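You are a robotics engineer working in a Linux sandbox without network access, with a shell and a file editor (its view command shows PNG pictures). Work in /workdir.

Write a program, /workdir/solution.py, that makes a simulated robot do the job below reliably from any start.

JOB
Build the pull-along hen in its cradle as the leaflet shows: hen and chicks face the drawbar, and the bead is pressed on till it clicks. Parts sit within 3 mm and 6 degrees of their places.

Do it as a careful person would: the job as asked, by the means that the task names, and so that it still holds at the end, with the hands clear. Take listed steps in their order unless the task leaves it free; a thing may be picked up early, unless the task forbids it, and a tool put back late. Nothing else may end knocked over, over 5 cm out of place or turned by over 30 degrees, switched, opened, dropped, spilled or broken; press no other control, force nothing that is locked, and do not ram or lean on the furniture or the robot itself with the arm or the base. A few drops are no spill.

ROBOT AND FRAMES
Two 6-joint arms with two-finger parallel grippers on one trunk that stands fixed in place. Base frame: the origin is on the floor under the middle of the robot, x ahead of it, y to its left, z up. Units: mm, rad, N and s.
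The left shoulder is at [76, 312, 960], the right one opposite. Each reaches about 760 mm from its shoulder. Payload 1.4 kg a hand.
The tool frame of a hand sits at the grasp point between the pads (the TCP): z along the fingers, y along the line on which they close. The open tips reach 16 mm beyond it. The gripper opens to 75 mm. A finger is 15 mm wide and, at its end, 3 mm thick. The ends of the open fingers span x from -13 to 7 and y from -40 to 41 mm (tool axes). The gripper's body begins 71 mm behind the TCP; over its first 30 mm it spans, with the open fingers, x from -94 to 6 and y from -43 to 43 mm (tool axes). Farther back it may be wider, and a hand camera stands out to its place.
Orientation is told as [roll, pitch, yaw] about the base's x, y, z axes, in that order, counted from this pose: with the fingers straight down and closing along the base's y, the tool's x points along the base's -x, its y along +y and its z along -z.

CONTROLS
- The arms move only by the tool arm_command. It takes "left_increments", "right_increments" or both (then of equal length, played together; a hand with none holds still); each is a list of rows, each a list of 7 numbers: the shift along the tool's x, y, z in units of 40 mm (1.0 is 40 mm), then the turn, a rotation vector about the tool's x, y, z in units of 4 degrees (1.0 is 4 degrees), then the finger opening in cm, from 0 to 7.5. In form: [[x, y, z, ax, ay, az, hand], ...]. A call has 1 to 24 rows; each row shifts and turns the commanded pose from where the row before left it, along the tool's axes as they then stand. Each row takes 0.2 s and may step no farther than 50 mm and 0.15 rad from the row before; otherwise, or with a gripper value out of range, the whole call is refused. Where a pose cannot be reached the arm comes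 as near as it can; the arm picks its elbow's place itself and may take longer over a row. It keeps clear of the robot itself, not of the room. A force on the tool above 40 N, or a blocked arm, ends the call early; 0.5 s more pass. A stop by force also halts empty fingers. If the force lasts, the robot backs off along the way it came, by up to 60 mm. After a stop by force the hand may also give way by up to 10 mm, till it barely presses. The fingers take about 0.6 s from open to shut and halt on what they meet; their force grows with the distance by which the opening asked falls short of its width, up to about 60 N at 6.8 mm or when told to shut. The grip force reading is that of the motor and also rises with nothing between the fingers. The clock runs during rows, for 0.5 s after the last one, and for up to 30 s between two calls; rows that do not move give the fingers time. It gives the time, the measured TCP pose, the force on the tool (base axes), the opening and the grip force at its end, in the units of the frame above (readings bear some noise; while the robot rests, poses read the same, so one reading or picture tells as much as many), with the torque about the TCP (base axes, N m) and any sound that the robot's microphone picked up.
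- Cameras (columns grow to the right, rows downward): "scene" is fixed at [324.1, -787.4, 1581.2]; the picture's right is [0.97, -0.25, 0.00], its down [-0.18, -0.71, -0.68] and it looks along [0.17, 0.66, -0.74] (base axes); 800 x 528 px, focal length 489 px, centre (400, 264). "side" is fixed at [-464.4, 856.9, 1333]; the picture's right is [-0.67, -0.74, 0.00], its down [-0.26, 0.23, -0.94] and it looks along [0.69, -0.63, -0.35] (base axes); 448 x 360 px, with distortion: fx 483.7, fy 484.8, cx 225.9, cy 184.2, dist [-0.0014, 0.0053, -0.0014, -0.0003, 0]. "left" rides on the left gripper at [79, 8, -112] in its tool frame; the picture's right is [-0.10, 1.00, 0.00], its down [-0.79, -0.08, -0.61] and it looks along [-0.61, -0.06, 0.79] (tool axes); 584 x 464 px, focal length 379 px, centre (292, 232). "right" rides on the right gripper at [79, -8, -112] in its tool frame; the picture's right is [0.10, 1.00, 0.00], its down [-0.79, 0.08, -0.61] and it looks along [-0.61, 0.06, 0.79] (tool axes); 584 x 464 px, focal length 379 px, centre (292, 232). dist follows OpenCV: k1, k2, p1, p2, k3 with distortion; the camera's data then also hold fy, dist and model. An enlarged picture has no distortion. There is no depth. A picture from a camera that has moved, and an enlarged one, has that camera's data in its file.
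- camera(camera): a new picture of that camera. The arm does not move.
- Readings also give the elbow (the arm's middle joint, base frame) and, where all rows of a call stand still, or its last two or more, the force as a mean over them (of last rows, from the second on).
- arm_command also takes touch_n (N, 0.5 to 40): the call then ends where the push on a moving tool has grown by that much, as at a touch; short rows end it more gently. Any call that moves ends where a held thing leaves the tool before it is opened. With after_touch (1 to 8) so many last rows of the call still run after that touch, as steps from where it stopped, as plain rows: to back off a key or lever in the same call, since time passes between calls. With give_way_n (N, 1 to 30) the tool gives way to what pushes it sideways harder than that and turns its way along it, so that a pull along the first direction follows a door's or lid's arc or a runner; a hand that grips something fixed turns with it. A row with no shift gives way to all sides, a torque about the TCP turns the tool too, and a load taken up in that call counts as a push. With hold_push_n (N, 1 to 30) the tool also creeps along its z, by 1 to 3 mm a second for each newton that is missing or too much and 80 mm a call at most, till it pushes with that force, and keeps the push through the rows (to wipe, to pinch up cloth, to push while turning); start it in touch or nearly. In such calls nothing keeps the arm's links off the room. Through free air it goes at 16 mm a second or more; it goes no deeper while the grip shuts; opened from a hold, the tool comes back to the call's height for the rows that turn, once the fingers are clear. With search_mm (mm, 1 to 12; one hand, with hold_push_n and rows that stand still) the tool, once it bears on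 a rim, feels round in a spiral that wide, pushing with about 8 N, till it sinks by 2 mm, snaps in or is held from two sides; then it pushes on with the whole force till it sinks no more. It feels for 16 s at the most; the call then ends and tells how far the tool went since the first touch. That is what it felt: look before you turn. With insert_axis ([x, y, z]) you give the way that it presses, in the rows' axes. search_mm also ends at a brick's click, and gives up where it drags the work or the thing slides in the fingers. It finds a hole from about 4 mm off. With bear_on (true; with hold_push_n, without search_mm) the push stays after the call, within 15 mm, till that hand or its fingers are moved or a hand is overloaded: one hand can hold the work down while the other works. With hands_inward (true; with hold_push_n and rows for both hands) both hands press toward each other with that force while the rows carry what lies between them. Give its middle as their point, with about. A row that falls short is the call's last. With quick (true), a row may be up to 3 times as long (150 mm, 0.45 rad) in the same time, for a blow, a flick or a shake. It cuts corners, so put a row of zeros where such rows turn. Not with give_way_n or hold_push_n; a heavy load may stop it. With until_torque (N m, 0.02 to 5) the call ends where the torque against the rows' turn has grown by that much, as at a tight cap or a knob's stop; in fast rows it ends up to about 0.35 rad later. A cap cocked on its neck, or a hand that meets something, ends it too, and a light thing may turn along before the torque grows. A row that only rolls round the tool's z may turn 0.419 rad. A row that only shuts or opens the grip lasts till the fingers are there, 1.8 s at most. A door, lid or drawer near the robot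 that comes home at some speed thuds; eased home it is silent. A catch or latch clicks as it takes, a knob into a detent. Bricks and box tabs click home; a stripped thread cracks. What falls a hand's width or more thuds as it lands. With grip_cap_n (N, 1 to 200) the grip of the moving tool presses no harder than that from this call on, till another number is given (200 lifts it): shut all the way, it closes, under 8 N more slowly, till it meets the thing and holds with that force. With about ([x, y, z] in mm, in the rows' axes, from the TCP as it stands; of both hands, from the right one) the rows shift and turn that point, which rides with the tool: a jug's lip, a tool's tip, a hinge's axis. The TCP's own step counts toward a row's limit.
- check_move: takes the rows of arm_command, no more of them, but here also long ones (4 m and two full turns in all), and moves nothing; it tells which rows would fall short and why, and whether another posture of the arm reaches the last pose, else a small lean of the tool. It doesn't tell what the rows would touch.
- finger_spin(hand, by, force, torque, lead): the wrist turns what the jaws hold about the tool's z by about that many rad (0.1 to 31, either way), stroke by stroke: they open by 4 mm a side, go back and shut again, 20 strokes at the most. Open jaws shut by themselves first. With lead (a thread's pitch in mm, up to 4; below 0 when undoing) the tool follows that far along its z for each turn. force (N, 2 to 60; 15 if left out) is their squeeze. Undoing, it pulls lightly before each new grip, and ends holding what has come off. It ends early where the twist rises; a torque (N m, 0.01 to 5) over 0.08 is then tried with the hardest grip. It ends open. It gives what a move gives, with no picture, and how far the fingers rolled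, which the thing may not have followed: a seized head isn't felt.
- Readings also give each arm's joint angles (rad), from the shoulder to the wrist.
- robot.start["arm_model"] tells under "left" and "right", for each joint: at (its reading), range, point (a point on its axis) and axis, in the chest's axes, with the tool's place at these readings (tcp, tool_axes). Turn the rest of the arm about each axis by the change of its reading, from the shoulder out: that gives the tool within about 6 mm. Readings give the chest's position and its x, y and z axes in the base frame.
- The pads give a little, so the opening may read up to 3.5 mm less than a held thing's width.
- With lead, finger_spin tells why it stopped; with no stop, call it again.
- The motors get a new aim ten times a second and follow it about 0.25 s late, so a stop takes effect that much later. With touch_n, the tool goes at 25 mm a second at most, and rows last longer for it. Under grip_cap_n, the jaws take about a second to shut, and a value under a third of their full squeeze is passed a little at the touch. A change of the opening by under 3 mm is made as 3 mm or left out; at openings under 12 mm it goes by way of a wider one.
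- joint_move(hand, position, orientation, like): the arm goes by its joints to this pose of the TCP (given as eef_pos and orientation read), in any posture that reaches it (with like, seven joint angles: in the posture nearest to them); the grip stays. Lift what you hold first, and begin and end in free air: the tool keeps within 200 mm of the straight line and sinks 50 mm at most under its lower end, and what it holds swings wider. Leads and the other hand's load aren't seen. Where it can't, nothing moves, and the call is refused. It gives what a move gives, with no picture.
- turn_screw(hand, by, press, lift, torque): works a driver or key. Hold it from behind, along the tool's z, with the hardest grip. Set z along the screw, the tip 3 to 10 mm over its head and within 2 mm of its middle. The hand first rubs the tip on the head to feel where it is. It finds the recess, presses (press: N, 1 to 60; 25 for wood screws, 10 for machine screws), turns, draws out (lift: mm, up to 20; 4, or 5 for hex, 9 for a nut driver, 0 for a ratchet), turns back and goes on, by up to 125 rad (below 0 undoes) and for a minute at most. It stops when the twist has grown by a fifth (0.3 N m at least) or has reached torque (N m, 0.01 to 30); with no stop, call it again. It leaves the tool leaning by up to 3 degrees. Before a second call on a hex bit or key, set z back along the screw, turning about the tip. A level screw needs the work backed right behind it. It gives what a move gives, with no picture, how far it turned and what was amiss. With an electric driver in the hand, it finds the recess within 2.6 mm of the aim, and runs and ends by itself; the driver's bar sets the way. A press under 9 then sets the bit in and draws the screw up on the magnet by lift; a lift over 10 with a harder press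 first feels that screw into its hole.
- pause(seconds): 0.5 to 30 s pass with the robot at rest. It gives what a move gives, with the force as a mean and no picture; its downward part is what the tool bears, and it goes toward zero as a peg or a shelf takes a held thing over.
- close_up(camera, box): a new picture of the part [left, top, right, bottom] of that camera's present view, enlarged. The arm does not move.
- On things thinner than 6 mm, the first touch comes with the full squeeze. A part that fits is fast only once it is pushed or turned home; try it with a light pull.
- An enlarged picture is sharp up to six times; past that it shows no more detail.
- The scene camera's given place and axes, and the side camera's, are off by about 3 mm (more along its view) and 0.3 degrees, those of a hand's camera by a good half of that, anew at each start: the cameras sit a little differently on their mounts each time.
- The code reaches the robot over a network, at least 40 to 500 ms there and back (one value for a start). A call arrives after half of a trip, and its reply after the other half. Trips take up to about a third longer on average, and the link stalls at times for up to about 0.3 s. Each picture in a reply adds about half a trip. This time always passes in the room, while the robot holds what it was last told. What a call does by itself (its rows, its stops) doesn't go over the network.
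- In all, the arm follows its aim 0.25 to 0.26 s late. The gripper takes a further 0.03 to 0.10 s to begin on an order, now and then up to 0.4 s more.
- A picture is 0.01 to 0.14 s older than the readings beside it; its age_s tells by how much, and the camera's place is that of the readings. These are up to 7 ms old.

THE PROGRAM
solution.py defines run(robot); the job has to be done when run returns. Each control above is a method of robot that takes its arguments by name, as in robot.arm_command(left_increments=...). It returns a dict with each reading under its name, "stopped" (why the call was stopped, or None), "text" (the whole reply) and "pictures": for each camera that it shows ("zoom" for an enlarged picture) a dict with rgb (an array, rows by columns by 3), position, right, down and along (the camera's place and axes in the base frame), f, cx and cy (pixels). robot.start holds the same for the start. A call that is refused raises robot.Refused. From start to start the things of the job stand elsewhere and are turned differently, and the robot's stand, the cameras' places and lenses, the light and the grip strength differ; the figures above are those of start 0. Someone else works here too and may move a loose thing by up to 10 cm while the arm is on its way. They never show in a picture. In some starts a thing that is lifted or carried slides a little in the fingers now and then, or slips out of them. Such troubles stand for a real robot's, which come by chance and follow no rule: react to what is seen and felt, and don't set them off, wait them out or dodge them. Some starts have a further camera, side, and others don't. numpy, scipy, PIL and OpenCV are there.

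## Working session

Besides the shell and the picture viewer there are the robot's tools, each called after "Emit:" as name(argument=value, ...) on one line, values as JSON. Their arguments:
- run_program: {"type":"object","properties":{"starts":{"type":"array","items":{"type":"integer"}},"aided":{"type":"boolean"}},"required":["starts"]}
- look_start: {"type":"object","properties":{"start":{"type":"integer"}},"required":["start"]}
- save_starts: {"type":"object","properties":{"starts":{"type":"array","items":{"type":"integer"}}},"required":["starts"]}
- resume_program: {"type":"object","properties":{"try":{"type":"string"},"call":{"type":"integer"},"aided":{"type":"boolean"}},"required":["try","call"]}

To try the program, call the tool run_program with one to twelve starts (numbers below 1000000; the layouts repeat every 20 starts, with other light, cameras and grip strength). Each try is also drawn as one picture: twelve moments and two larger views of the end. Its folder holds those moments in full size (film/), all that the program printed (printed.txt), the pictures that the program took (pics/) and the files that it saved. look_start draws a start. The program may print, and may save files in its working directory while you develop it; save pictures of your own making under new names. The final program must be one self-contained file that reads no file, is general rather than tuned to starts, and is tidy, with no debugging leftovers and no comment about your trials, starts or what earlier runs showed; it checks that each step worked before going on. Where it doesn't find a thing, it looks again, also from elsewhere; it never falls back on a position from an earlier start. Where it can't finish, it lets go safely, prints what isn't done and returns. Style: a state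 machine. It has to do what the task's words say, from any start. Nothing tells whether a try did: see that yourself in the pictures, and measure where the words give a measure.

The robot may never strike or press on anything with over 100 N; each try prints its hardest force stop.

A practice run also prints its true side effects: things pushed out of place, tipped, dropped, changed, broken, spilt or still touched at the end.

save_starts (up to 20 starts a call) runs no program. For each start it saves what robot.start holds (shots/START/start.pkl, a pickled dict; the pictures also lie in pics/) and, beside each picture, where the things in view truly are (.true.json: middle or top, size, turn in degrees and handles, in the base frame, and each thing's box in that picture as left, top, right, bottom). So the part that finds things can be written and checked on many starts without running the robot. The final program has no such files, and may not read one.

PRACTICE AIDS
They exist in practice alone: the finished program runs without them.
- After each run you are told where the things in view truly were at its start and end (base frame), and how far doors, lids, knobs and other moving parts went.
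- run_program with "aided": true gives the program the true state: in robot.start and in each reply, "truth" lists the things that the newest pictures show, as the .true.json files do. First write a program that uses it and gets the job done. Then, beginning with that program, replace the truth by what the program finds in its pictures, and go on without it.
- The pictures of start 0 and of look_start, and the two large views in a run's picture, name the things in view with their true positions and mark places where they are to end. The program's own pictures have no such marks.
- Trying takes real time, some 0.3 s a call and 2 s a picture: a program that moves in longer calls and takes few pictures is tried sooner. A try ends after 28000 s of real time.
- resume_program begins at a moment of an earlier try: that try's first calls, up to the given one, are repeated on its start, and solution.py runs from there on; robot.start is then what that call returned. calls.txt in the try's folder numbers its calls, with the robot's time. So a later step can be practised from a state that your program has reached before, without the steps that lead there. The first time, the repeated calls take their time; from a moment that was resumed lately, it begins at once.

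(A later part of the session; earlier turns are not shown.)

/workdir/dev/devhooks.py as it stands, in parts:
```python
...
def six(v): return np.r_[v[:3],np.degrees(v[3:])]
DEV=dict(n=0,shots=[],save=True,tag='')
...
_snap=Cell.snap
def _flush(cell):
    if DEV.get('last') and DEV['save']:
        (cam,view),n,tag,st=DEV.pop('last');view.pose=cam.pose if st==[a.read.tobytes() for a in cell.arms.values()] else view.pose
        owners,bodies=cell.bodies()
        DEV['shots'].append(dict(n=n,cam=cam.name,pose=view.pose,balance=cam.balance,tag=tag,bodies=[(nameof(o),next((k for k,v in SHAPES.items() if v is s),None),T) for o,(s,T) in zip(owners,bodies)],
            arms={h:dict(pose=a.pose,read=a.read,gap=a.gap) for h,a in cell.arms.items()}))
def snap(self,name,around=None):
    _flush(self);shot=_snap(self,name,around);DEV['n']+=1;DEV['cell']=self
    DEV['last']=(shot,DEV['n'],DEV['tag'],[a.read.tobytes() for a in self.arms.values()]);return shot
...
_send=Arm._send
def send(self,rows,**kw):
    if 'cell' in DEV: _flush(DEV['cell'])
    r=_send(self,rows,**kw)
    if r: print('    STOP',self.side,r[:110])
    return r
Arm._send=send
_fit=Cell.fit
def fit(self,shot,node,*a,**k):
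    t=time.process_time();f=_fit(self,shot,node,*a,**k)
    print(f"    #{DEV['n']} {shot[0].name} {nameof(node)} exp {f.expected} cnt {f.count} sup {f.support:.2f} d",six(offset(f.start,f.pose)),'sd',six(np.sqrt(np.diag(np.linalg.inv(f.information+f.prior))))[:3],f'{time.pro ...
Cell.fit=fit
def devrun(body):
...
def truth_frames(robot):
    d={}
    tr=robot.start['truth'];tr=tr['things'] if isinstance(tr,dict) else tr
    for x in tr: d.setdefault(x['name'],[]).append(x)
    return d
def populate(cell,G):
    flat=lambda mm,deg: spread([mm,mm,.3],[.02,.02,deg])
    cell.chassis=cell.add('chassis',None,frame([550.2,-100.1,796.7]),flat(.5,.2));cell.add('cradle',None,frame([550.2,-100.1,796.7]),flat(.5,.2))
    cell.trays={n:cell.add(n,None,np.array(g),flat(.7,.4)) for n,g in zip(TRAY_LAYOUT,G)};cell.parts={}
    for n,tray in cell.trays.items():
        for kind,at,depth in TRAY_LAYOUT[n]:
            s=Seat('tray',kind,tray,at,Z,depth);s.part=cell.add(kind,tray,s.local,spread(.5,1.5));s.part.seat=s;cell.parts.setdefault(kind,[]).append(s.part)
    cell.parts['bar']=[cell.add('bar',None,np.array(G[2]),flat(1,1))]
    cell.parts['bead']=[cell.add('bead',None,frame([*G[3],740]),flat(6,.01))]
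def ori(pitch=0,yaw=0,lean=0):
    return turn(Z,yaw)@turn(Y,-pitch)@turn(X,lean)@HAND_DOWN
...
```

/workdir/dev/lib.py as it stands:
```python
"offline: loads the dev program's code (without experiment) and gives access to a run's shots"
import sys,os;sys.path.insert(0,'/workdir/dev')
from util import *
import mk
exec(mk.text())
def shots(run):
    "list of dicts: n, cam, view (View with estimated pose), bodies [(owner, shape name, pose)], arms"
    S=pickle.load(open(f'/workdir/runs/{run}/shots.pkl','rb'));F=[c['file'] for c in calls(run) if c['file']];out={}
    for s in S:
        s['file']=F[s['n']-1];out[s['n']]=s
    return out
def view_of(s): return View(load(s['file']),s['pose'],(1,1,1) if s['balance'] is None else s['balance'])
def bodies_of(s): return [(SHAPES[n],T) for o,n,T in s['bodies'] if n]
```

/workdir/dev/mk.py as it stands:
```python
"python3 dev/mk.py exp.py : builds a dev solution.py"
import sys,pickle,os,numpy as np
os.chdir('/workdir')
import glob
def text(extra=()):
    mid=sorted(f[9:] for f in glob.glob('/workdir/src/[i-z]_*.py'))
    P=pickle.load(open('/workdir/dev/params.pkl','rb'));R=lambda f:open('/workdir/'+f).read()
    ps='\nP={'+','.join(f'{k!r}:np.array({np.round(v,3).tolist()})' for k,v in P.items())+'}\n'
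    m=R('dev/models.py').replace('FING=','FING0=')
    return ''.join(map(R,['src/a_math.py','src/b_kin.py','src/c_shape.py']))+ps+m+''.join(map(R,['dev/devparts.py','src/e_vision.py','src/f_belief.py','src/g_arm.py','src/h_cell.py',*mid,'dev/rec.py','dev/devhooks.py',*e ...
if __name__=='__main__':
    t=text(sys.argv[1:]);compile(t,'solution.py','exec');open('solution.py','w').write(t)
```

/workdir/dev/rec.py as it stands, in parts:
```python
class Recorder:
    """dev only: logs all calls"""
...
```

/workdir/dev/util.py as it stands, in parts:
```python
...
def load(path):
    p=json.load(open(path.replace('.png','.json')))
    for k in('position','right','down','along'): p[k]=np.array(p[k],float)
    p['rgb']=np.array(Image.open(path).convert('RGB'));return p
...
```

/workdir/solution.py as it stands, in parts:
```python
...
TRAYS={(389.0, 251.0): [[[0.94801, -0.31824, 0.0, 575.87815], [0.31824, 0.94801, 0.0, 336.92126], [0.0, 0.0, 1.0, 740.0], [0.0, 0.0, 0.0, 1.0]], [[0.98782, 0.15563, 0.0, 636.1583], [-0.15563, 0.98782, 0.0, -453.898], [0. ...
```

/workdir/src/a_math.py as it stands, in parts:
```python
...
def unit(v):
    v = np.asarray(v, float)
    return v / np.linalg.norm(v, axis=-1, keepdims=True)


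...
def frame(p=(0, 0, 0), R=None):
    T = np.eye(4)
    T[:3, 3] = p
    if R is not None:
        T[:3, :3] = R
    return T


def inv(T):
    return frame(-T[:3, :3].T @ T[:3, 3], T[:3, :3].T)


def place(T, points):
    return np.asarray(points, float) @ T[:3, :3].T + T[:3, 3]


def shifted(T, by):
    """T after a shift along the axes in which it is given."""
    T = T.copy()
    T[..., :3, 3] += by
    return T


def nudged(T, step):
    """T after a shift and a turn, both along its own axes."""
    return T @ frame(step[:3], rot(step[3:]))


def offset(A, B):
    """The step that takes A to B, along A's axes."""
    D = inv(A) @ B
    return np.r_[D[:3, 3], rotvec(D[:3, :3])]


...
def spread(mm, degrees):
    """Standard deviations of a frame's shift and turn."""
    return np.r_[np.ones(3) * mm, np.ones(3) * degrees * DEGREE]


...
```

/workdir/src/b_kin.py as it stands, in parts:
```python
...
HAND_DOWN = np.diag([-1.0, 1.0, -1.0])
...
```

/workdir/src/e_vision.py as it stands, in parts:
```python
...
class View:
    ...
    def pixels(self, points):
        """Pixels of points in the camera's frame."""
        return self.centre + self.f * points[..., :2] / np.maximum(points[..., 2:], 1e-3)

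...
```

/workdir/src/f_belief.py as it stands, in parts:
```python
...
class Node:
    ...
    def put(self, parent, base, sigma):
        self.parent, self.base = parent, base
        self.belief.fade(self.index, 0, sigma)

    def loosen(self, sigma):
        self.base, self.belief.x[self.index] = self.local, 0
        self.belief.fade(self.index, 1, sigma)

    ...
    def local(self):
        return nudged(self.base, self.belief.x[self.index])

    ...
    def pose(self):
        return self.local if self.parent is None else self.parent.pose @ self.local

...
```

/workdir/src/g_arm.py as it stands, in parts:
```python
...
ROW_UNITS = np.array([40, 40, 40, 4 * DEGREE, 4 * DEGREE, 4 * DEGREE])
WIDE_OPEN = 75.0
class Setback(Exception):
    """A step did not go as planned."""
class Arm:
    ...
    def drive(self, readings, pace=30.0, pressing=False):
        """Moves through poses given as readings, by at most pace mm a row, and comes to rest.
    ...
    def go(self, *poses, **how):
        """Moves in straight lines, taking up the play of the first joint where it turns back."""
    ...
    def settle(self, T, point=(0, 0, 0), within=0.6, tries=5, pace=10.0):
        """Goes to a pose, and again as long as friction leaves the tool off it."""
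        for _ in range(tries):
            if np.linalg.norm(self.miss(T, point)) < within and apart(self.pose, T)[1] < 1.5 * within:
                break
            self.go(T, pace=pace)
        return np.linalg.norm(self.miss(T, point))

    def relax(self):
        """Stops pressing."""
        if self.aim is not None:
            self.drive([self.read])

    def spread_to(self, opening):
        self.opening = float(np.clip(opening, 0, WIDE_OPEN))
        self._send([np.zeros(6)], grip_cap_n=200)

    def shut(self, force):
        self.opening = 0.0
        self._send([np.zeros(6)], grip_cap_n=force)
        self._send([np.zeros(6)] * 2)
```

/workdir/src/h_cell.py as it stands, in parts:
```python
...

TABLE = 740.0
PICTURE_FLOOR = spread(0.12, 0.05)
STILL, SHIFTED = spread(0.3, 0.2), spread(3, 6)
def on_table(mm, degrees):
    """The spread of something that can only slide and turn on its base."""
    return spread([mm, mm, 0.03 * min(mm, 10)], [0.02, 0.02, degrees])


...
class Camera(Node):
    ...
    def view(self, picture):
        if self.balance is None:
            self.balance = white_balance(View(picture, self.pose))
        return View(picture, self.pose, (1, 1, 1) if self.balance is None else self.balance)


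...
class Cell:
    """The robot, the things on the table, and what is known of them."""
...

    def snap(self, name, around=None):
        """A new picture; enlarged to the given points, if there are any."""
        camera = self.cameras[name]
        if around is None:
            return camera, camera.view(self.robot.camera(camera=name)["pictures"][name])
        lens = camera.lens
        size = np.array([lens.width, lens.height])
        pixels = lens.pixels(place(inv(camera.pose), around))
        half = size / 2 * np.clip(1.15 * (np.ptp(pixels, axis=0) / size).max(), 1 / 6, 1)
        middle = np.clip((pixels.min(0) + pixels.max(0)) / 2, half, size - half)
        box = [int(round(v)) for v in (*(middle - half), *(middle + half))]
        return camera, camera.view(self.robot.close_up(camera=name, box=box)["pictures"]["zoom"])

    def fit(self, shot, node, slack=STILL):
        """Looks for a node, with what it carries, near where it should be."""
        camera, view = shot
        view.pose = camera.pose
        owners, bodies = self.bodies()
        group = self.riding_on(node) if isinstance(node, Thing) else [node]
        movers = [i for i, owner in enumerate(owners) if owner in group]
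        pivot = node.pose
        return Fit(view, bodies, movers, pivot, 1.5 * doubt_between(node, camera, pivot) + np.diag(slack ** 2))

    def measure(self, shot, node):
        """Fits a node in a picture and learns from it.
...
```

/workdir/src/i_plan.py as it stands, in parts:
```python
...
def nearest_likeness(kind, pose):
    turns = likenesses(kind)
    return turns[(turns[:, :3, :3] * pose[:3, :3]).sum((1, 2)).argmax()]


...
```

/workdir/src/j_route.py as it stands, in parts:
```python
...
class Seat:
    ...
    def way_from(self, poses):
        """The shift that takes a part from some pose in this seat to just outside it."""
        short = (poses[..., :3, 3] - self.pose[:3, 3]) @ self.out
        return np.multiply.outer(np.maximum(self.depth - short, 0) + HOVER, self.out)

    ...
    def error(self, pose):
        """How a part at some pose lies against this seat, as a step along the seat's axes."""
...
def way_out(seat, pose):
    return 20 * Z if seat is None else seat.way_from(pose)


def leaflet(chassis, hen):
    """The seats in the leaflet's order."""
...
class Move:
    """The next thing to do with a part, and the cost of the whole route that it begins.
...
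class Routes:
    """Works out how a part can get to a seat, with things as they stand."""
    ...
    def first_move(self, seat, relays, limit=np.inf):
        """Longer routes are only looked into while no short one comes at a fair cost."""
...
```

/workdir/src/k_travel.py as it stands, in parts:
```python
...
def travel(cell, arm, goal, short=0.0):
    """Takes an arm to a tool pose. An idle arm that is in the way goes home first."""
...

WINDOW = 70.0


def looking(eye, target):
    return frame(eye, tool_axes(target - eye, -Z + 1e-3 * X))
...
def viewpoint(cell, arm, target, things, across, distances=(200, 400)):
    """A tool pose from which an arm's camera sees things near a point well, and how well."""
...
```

```bash
cd /workdir && python3 - <<'EOF'
def sub(path, old, new, count=1):
    s=open(path).read(); assert old in s, (path, old); open(path,'w').write(s.replace(old,new,count))
s=open('src/h_cell.py').read()
i=s.index('    def snap(');j=s.index('    def fit(')
s=s[:i]+'''    def snap(self, name, target=None, window=WINDOW):
        """A new picture; enlarged to so many mm around a point, if one is given."""
        camera = self.cameras[name]
        if target is None:
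            return camera, camera.view(self.robot.camera(camera=name)["pictures"][name])
        lens, point = camera.lens, place(inv(camera.pose), target)
        size = np.array([lens.width, lens.height])
        half = size / 2 * np.clip(2 * window * lens.f / max(point[2], 1) / lens.height, 1 / 6, 1)
        middle = np.clip(lens.pixels(point), half, size - half)
        box = [int(round(v)) for v in (*(middle - half), *(middle + half))]
        return camera, camera.view(self.robot.close_up(camera=name, box=box)["pictures"]["zoom"])

'''+s[j:]+'''
    def look(self, name, nodes, *zoom):
        shot = self.snap(name, *zoom)
        return [self.measure(shot, node) for node in nodes]


def lineage(thing):
    """A thing and those it rides on, from the bottom up."""
    return (lineage(thing.parent) if isinstance(thing.parent, Thing) else []) + [thing]
'''
s=s.replace('TABLE = 740.0\n','TABLE, WINDOW = 740.0, 65.0\n')
open('src/h_cell.py','w').write(s)
sub('src/k_travel.py','WINDOW = 70.0\n\n\n','')
sub('dev/devhooks.py','def snap(self,name,around=None):\n    _flush(self);shot=_snap(self,name,around)','def snap(self,name,*zoom):\n    _flush(self);shot=_snap(self,name,*zoom)')
sub('dev/devhooks.py','''    r=_send(self,rows,**kw)
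    if r: print('    STOP',self.side,r[:110])
    return r
''','''    _send(self,rows,**kw)
    tx=self.robot.log[-1][2]['text']
    for l in tx.split('\\n'):
        if any(w in l.lower() for w in('sound','click','thud','heard','short','reach')): print('    SAID',l[:200])
''')
sub('dev/devhooks.py','''    print(f"    #{DEV['n']}''','''    if f.expected>=15: print(f"    #{DEV['n']}''')
sub('dev/devhooks.py',''',f'{time.process_time()-t:.1f}s');return f''',''','wide' if a else '')
    return f''')
sub('dev/devhooks.py','''    flat=lambda mm,deg: spread([mm,mm,.3],[.02,.02,deg])
''','''    flat=on_table
''')
EOF
cat > src/m_job.py <<'EOF'


# ---------------------------------------------------------------- the job

GRIP_FORCE, PAD_GIVE = 40.0, 1.7
ENTRY = 5.0
MOST_SETBACKS = 4
IN_HAND, JOSTLED = spread(0.6, 1.5), spread(0.3, 0.3)


class State(Enum):
    SURVEY = auto()
    CHOOSE = auto()
    FETCH = auto()
    ROUTE = auto()
    PASS = auto()
    FIT = auto()
    CHECK = auto()
    SQUEEZE = auto()
    RECOVER = auto()
    PARK = auto()
    DONE = auto()


class Fitting:
    """Guides the part in a hand into a seat, watched by that hand's camera and a second one."""

    def __init__(self, cell, part, move):
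        self.cell, self.part, self.arm, self.seat = cell, part, move.arm, move.seat
        likeness = nearest_likeness(part.kind, move.pose)
        part.put(self.arm, part.local @ inv(likeness), IN_HAND)
        final, out = move.pose @ inv(likeness), self.seat.local_out
        self.stop, self.lean = final[:3, 3] @ out, final[:3, :3]
        self.tip = out * (part.shape.points @ out).min()
        self.aside = np.zeros(3)

    def aim(self, short):
        """The tool's pose with the part so many mm short of home."""
        at = frame(short * self.seat.local_out + self.aside, self.lean)
        return self.seat.pose @ at @ inv(self.part.local)

    @property
    def mouth(self):
        return place(self.seat.pose, self.tip + self.seat.depth * self.seat.local_out)

    @property
    def short(self):
        return self.seat.error(self.part.pose)[:3] @ self.seat.local_out

    def post_observer(self):
        own = self.cell.cameras[self.arm.side].pose[:3, 3] - self.mouth
        across = [own, self.seat.out + 0.5 * unit(own)]
        goal, merit = viewpoint(self.cell, self.arm.other, self.mouth, [self.part, self.seat.host], across)
        print("  observer", merit)
        if goal is not None:
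            self.arm.other.spread_to(WIDE_OPEN)
            travel(self.cell, self.arm.other, goal)

    def watch(self):
        self.part.loosen(IN_HAND / 2)
        nodes = lineage(self.seat.host) + [self.part]
        seen = [self.cell.look(self.arm.side, nodes), self.cell.look(self.arm.other.side, nodes, self.mouth)]
        print("  error", six(self.seat.error(self.part.pose)))
        if not any(view[-1] for view in seen):
            raise Setback("the part is not seen")

    def line_up(self):
        hover = self.seat.depth + HOVER
        for _ in range(3):
            self.arm.settle(self.aim(hover), place(self.part.local, self.tip), within=1.0, tries=3)
            planned = self.aim(hover)
            self.watch()
            if np.linalg.norm(place(planned, self.part.local[:3, 3]) - place(self.aim(hover), self.part.local[:3, 3])) < 1.5:
                return

    def enter(self):
        """Tells whether the part has gone in by the first few mm."""
        arm, depth, tip = self.arm, self.seat.depth, place(self.part.local, self.tip)
        arm.go(self.aim(depth + 3), pace=4)
        for _ in range(6):
            arm.go(self.aim(depth + 1.5), pace=4)
            miss = arm.miss(self.aim(depth + 1.5), tip)
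            print("  miss", miss)
            if np.linalg.norm(np.cross(miss, self.seat.out)) < 0.5:
                break
        arm.go(self.aim(depth - ENTRY), pace=2, pressing=True)
        print("  entered, miss", arm.miss(self.aim(depth - ENTRY), tip))
        lineage(self.seat.host)[0].loosen(JOSTLED)
        self.watch()
        return self.short < depth - ENTRY / 2

    def push_home(self):
        arm, depth = self.arm, self.seat.depth
        for short in np.linspace(depth - ENTRY, self.stop - 1, int(depth / 9) + 2)[1:]:
            arm.go(self.aim(short), pace=3, pressing=True)
            lag = arm.miss(self.aim(short), self.part.local[:3, 3])
            print("  in", short, "miss", lag)
            if lag @ self.seat.out > 5:
                break
        for _ in range(3):
            lineage(self.seat.host)[0].loosen(JOSTLED)
            self.watch()
            if self.short < self.stop + 1:
                return True
            arm.drive([shifted(arm.aim, -2.5 * self.seat.out)], pace=2, pressing=True)
        return False

    def withdraw(self):
        self.arm.relax()
        self.arm.go(shifted(self.arm.pose, self.seat.way_from(self.part.pose)), pace=4)

    def let_go(self):
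        arm, seat = self.arm, self.seat
        left = 0 if seat.local_out[2] else self.short
        arm.relax()
        arm.spread_to(arm.gap + PAD_GIVE + LEAVING_PLAY)
        self.part.put(seat.host, seat.local @ frame(left * seat.local_out), spread(1, 2))
        self.part.seat, seat.part = seat, self.part
        arm.go(arm.pose @ frame(-BACK_OFF * Z), pace=6)
        lineage(seat.host)[0].loosen(JOSTLED)


class Job:
    def __init__(self, robot):
        self.cell = Cell(robot)
        self.seats, self.setbacks = [], Counter()
        self.seat = self.part = self.move = self.fitting = None

    def run(self):
        state = State.SURVEY
        while state is not State.DONE:
            try:
                state = getattr(self, state.name.lower())()
            except (Setback, self.cell.robot.Refused) as trouble:
                print(f"{state.name}: {trouble}")
                self.setbacks[self.seat] += 1
                state = State.RECOVER if self.setbacks.total() < 25 else State.DONE

    def best_move(self, parts):
        relays = [s for s in self.seats if s.kind == self.seat.kind and s.part is None and s is not self.seat]
        for least in (0.4, -1.0, -2.5):
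            best, chosen = Move(), None
            for part in parts:
                move = Routes(self.cell, part, least).first_move(self.seat, relays, best.cost)
                if move.cost < best.cost:
                    best, chosen = move, part
            if chosen:
                return chosen, best
        raise Setback(f"no way to bring the {self.seat.name}")

    def choose(self):
        self.seat = next((s for s in self.seats if s.part is None and self.setbacks[s] < MOST_SETBACKS), None)
        if self.seat is None:
            return State.PARK
        done = [s.part for s in self.seats[:self.seats.index(self.seat)]]
        self.part, self.move = self.best_move([t for t in self.cell.things
                                               if t.kind == self.seat.kind and t not in done])
        return State.FETCH

    def fetch(self):
        cell, part, move, arm = self.cell, self.part, self.move, self.move.arm
        giver = part.parent if isinstance(part.parent, Arm) else None

        def grasp(back):
            return part.pose @ move.grip @ frame(-back * Z)

        def sight():
            if giver:
                cell.look(giver.side, [part, arm])
            if cell.look(arm.side, lineage(part))[-1] is False:
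                raise Setback(f"the {part.kind} is not where it was")

        arm.spread_to(move.width + TAKING_PLAY)
        travel(cell, arm, grasp(BACK_OFF), short=45)
        sight()
        travel(cell, arm, grasp(BACK_OFF))
        arm.settle(grasp(BACK_OFF - 8), within=1.5, tries=2)
        sight()
        arm.go(grasp(12), pace=6)
        arm.go(grasp(3), pace=5)
        print("  settled", arm.settle(grasp(0), tries=4))
        way = way_out(part.seat, part.pose)
        before = arm.pose
        arm.shut(GRIP_FORCE)
        print("  gap", arm.gap, "width", move.width, "moved", six(offset(before, arm.pose)))
        if abs(arm.gap + PAD_GIVE - move.width) > 4:
            arm.spread_to(move.width + TAKING_PLAY)
            raise Setback(f"the {part.kind} is not held as planned")
        if not giver:
            lineage(part)[0].loosen(on_table(0.3, 0.2))
        if part.seat:
            part.seat.part, part.seat = None, None
        part.put(arm, inv(move.grip), spread(1, 3))
        if giver:
            giver.spread_to(giver.gap + PAD_GIVE + LEAVING_PLAY)
            giver.go(giver.pose @ frame(-BACK_OFF * Z), pace=6)
        else:
            arm.go(shifted(arm.pose, way), pace=4)
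        cell.look(arm.side, [part])
        if giver:
            cell.look(giver.side, [part])
        print("  in hand", six(offset(inv(move.grip), part.local)), arm.gap)
        return State.ROUTE

    def route(self):
        self.move = self.best_move([self.part])[1]
        return State.FIT if self.move.grip is None else State.PASS

    def pass_(self):
        travel(self.cell, self.part.parent, self.move.meeting)
        return State.FETCH

    def fit(self):
        fitting = self.fitting = Fitting(self.cell, self.part, self.move)
        hover = fitting.seat.depth + HOVER
        travel(self.cell, fitting.arm, fitting.aim(hover), short=20)
        fitting.post_observer()
        fitting.watch()
        travel(self.cell, fitting.arm, fitting.aim(hover))
        across = np.eye(3)[fitting.seat.local_out == 0]
        for a, b in ((0, 0), (0, 0), (1, 0), (-1, 0), (0, 1), (0, -1)):
            fitting.aside = 0.9 * np.array([a, b]) @ across
            fitting.line_up()
            if fitting.enter():
                fitting.push_home()
                fitting.let_go()
                return State.CHECK
            fitting.withdraw()
        raise Setback(f"the {self.part.kind} does not go in")

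    def check(self):
        self.fitting.watch()
        return State.CHOOSE

    def recover(self):
        for arm in self.cell.arms.values():
            arm.relax()
        if self.part and isinstance(self.part.parent, Arm):
            arm = self.part.parent
            if arm.gap > 2 and self.setbacks[self.seat] < MOST_SETBACKS:
                return State.ROUTE
            arm.spread_to(arm.gap + 15)
            self.part.put(None, frame([0, 0, 0]), STILL)
            self.setbacks[self.seat] = MOST_SETBACKS
            self.cell.things.remove(self.part)
        return State.CHOOSE

    def park(self):
        for arm in self.cell.arms.values():
            park(self.cell, arm)
        return State.DONE
EOF
sed -i 's/    PASS = auto()/    MEET = auto()/; s/State.PASS/State.MEET/; s/def pass_(self)/def meet(self)/' src/m_job.py
cat > dev/exp4.py <<'EOF'

def aimat(p,d,pitch,yaw):
    R=ori(pitch,yaw);return frame(np.array(p)-R@unit([-.61,0,.79])*d-R@[79,0,-112],R)
def dev_survey(self):
    cell=self.cell;key=tuple(truth_frames(cell.robot)['walnut drawbar'][0]['centre'][:2])
    populate(cell,TRAYS[key]);self.seats=leaflet(cell.chassis,cell.parts['hen'][0])
    cell.chassis.wander=spread(2,[1,5,1])
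    for t in(*cell.trays.values(),cell.parts['bar'][0],cell.parts['bead'][0]): t.wander=on_table(15,5)
    fixed=[cell.chassis,*cell.trays.values()];loose=[cell.parts['bar'][0],cell.parts['bead'][0]]
    for h,aims in(('left',[((550,-20,790),300,15,-35),((580,220,770),280,10,0),((450,200,770),300,0,-30)]),('right',[((550,-120,790),300,15,25),((540,-470,780),310,10,0),((540,-470,780),290,20,50)])):
        a=cell.arms[h]
        for x in aims: travel(cell,a,aimat(*x));cell.look(h,fixed+loose+[a])
    return State.CHOOSE
Job.survey=dev_survey
def traced(name):
    f=getattr(Job,name)
    def g(self):
        t=time.process_time();DEV['tag']=self.cell.robot.tag=name+' '+(self.seat.name if self.seat else '')
        print(f'== {name} [{self.seat.name if self.seat else ""}] call {len(self.cell.robot.log)} pic {DEV["n"]} cpu {t:.0f}');r=f(self)
        if name in('choose','route') and r not in(State.PARK,):
            m=self.move;print('   ->',self.seat.name,m.arm.side,f'cost {m.cost:.1f}',('put '+m.seat.name+' '+str(six(offset(np.eye(4),m.pose)))) if m.grip is None else f'grip w {m.width:.1f} dir {(self.part.pose@m.grip)[:3,2]}'+(' MEET' if m.meeting is not None else ''))
        return r
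    setattr(Job,name,g)
for s in State:
    if hasattr(Job,s.name.lower()): traced(s.name.lower())
def body(robot):
    job=Job(robot);job.run()
    for s in job.seats: print('END',s.name,six(s.error(s.part.pose)) if s.part else None)
run=devrun(body)
EOF
python3 dev/mk.py dev/exp4.py && python3 --version && cat > dev/fake.py <<'EOF'
"offline dry run: perfect robot, no pictures"
from lib import *
exec(open('/workdir/dev/'+sys.argv[1]).read())
class Fake:
    class Refused(Exception): pass
    def __init__(s,st):
        s.start=pickle.load(open(f'/workdir/shots/{st}/start.pkl','rb'));s.start['truth']=json.load(open(f'/workdir/shots/{st}/pics/000_scene.true.json'))['things']
        s.r={k:v for k,v in s.start.items() if k!='pictures'};s.r['stopped']=None;s.r['text']='';s.rows=0
    def arm_command(s,**k):
        for h in('left','right'):
            rows=k.get(h+'_increments')
            if not rows: continue
            T=frame(s.r[h+'_eef_pos'],Rotation.from_euler('xyz',s.r[h+'_orientation']).as_matrix()@HAND_DOWN)
            for r in rows:
                d=np.array(r[:6])*ROW_UNITS;assert np.linalg.norm(d[:3])<=50 and np.linalg.norm(d[3:])<=.15;T=nudged(T,d);s.rows+=1
            s.r[h+'_eef_pos']=T[:3,3];s.r[h+'_orientation']=Rotation.from_matrix(T[:3,:3]@HAND_DOWN).as_euler('xyz')
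            if rows[-1][6]>0: s.r[h+'_finger_gap']=rows[-1][6]*10
            elif 'grip_cap_n' in k: s.r[h+'_finger_gap']=JOB.move.width-1.7
        return dict(s.r)
Cell.look=lambda s,n,nodes,*z:[True]*len(nodes)
for st in sys.argv[2:]:
    f=Fake(int(st));JOB=Job(Recorder(f));JOB.run();print('rows',f.rows)
EOF
cd dev && timeout 550 python3 fake.py exp4.py 0 > /tmp/f0.txt 2>&1; grep -v '^  \(miss\|error\|in \|entered\|settled\|gap\)' /tmp/f0.txt | cut -c1-150 | tail -70
```

```text
Python 3.13.15
== fit [blue feather] call 384 pic 0 cpu 101
  observer 0.8037417239263125
== check [blue feather] call 400 pic 0 cpu 104
== choose [blue feather] call 400 pic 0 cpu 104
   -> orange feather right cost 18.1 grip w 21.2 dir [ 0.63  0.19 -0.76]
== fetch [orange feather] call 400 pic 0 cpu 107
== route [orange feather] call 410 pic 0 cpu 108
   -> orange feather left cost 16.6 grip w 9.8 dir [-0.13 -0.8  -0.59] MEET
== meet [orange feather] call 410 pic 0 cpu 111
== fetch [orange feather] call 412 pic 0 cpu 111
== route [orange feather] call 423 pic 0 cpu 111
   -> orange feather right cost 8.2 grip w 9.8 dir [ 0.2   0.84 -0.51] MEET
== meet [orange feather] call 423 pic 0 cpu 112
== fetch [orange feather] call 424 pic 0 cpu 113
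== route [orange feather] call 435 pic 0 cpu 113
   -> orange feather right cost 1.2 put orange feather [0. 0. 0. 0. 0. 0.]
== fit [orange feather] call 435 pic 0 cpu 113
  observer 0.8899125918732754
== check [orange feather] call 448 pic 0 cpu 117
== choose [orange feather] call 448 pic 0 cpu 117
   -> teal feather right cost 20.5 grip w 21.1 dir [ 0.26 -0.04 -0.97]
== fetch [teal feather] call 448 pic 0 cpu 120
== route [teal feather] call 458 pic 0 cpu 120
   -> teal feather left cost 18.8 grip w 9.8 dir [-0.16 -0.99 -0.05] MEET
== meet [teal feather] call 458 pic 0 cpu 122
== fetch [teal feather] call 461 pic 0 cpu 124
== route [teal feather] call 472 pic 0 cpu 124
   -> teal feather right cost 11.2 grip w 9.8 dir [0.56 0.75 0.35] MEET
== meet [teal feather] call 472 pic 0 cpu 125
== fetch [teal feather] call 474 pic 0 cpu 125
== route [teal feather] call 485 pic 0 cpu 125
   -> teal feather right cost 3.3 put teal feather [0. 0. 0. 0. 0. 0.]
== fit [teal feather] call 485 pic 0 cpu 125
  observer 0.8846302630053486
== check [teal feather] call 499 pic 0 cpu 127
== choose [teal feather] call 499 pic 0 cpu 127
   -> comb right cost 5.3 grip w 9.8 dir [ 0.09  0.58 -0.81]
== fetch [comb] call 499 pic 0 cpu 128
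== route [comb] call 510 pic 0 cpu 128
   -> comb right cost 4.2 put comb [0. 0. 0. 0. 0. 0.]
== fit [comb] call 510 pic 0 cpu 128
  observer 0.8273826438884887
== check [comb] call 526 pic 0 cpu 129
== choose [comb] call 526 pic 0 cpu 129
   -> first chick right cost 0.9 grip w 14.2 dir [ 0.04  0.26 -0.97]
== fetch [first chick] call 526 pic 0 cpu 130
== route [first chick] call 536 pic 0 cpu 130
   -> first chick right cost 0.6 put first chick [0. 0. 0. 0. 0. 0.]
== fit [first chick] call 536 pic 0 cpu 130
  observer 0.7654507495584525
== check [first chick] call 551 pic 0 cpu 134
== choose [first chick] call 551 pic 0 cpu 134
   -> second chick right cost 0.9 grip w 14.2 dir [ 0.03  0.21 -0.98]
== fetch [second chick] call 551 pic 0 cpu 135
== route [second chick] call 561 pic 0 cpu 135
   -> second chick right cost 0.6 put second chick [0. 0. 0. 0. 0. 0.]
== fit [second chick] call 561 pic 0 cpu 135
  observer 0.6933499781412307
== check [second chick] call 575 pic 0 cpu 136
== choose [second chick] call 575 pic 0 cpu 136
   -> third chick right cost 0.9 grip w 14.2 dir [ 0.02  0.15 -0.99]
== fetch [third chick] call 575 pic 0 cpu 136
== route [third chick] call 585 pic 0 cpu 137
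   -> third chick right cost 0.6 put third chick [0. 0. 0. 0. 0. 0.]
== fit [third chick] call 585 pic 0 cpu 137
  observer 0.7737321002718948
== check [third chick] call 598 pic 0 cpu 137
== choose [third chick] call 598 pic 0 cpu 137
== park [] call 598 pic 0 cpu 137
rows 3553
```

```bash
cd /workdir && grep -c . /tmp/f0.txt; grep '^[A-Z]*:' /tmp/f0.txt; grep observer /tmp/f0.txt | awk '{printf "%.2f ",$2}'; echo
```

```text
489
FETCH: the left arm has no clear way
FETCH: the left arm has no clear way
FETCH: the left arm has no clear way
FETCH: the left arm has no clear way
0.47 0.48 0.69 0.40 0.60 0.35 0.77 0.61 0.82 0.75 0.43 0.67 0.72 0.80 0.89 0.88 0.83 0.77 0.69 0.77 
```

Emit:
run_program(starts=[0,2], aided=true)

```text
start 0: the program ran to its end; ended at 2058 s after 1414 calls; force stops 0; side effects: toy wing1 is still touched; picture: runs/011_start0/film.png
truly, at the start (base frame, mm): red wheel middle [576.0, 337.0, 773.0], turned -71.0 degrees; walnut linchpin middle [497.0, 337.0, 763.0], turned -71.0 degrees; red wheel middle [606.0, 248.0, 773.0], turned -71.0 degrees; walnut linchpin middle [512.0, 291.0, 763.0], turned -71.0 degrees; red wheel middle [642.0, 359.0, 773.0], turned -71.0 degrees; walnut linchpin middle [527.0, 246.0, 763.0], turned -71.0 degrees; red wheel middle [672.0, 270.0, 773.0], turned -71.0 degrees; walnut linchpin middle [543.0, 200.0, 763.0], turned -71.0 degrees; walnut drawbar middle [389.0, 251.0, 745.0], turned -100.0 degrees; wooden hen middle [636.0, -454.0, 816.0], turned -99.0 degrees; walnut wing middle [488.0, -427.0, 764.0], turned -99.0 degrees; walnut wing middle [477.0, -503.0, 764.0], turned -99.0 degrees; red comb middle [499.0, -362.0, 768.0], turned -99.0 degrees; teal tail feather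 middle [574.0, -368.0, 786.0], turned -99.0 degrees; orange tail feather middle [562.0, -441.0, 784.0], turned -99.0 degrees; blue tail feather middle [551.0, -513.0, 776.0], turned -99.0 degrees
truly, at the end (base frame, mm): red wheel middle [648.0, -233.0, 787.0], turned -13.0 degrees; walnut linchpin middle [664.0, 70.0, 747.0], turned -53.0 degrees; red wheel middle [645.0, -210.0, 752.0], turned -89.0 degrees; walnut linchpin middle [642.0, -243.0, 814.0], turned -41.0 degrees; red wheel middle [570.0, -6.0, 778.0], turned -46.0 degrees; walnut linchpin middle [412.0, 20.0, 747.0], turned 20.0 degrees; red wheel middle [503.0, -75.0, 815.0], turned -47.0 degrees; walnut linchpin middle [724.0, -158.0, 770.0], turned -45.0 degrees; walnut drawbar middle [553.0, 43.0, 770.0], turned -94.0 degrees; wooden hen middle [627.0, 15.0, 767.0], turned -15.0 degrees; walnut wing middle [471.0, -12.0, 745.0], turned -176.0 degrees; walnut wing middle [547.0, -22.0, 851.0], turned -85.0 degrees; red comb middle [499.0, -362.0, 768.0], turned -99.0 degrees; teal tail feather middle [574.0, -368.0, 786.0], turned -99.0 degrees; orange tail feather middle [562.0, -441.0, 784.0], turned -99.0 degrees; blue tail feather middle [551.0, -514.0, 776.0], turned -99.0 degrees

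start 2: the program ran to its end; ended at 1519 s after 1113 calls; force stops 0; side effects: toy feather0 is still touched; picture: runs/011_start2/film.png
truly, at the start (base frame, mm): red wheel middle [633.0, 325.0, 773.0], turned -89.0 degrees; walnut linchpin middle [558.0, 349.0, 763.0], turned -89.0 degrees; red wheel middle [636.0, 232.0, 773.0], turned -89.0 degrees; walnut linchpin middle [559.0, 301.0, 763.0], turned -89.0 degrees; red wheel middle [703.0, 327.0, 773.0], turned -89.0 degrees; walnut linchpin middle [560.0, 253.0, 763.0], turned -89.0 degrees; red wheel middle [706.0, 233.0, 773.0], turned -89.0 degrees; walnut linchpin middle [561.0, 205.0, 763.0], turned -89.0 degrees; walnut drawbar middle [451.0, 236.0, 745.0], turned -91.0 degrees; wooden hen middle [633.0, -471.0, 816.0], turned -94.0 degrees; walnut wing middle [483.0, -458.0, 764.0], turned -94.0 degrees; walnut wing middle [478.0, -534.0, 764.0], turned -94.0 degrees; red comb middle [488.0, -392.0, 768.0], turned -94.0 degrees; teal tail feather middle [563.0, -391.0, 786.0], turned -94.0 degrees; orange tail feather middle [558.0, -464.0, 784.0], turned -94.0 degrees; blue tail feather middle [553.0, -538.0, 776.0], turned -94.0 degrees
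truly, at the end (base frame, mm): red wheel middle [500.0, -206.0, 797.0], turned -72.0 degrees; red wheel middle [646.0, -202.0, 752.0], turned -90.0 degrees; walnut linchpin middle [485.0, -168.0, 747.0], turned -79.0 degrees; red wheel middle [593.0, 7.0, 782.0], turned -92.0 degrees; walnut linchpin middle [489.0, 9.0, 816.0], turned -76.0 degrees; red wheel middle [506.0, 9.0, 796.0], turned -92.0 degrees; walnut linchpin middle [606.0, -210.0, 802.0], turned -151.0 degrees; walnut drawbar middle [552.0, 74.0, 805.0], turned -91.0 degrees; wooden hen middle [559.0, -27.0, 853.0], turned -92.0 degrees; walnut wing middle [494.0, -51.0, 745.0], turned -96.0 degrees; walnut wing middle [423.0, -201.0, 745.0], turned -137.0 degrees; red comb middle [487.0, -392.0, 768.0], turned -94.0 degrees; teal tail feather middle [563.0, -391.0, 786.0], turned -94.0 degrees; orange tail feather middle [558.0, -464.0, 784.0], turned -94.0 degrees; blue tail feather middle [572.0, -87.0, 907.0], turned -91.0 degrees; wooden chick middle [417.0, -391.0, 778.0], turned -94.0 degrees
```

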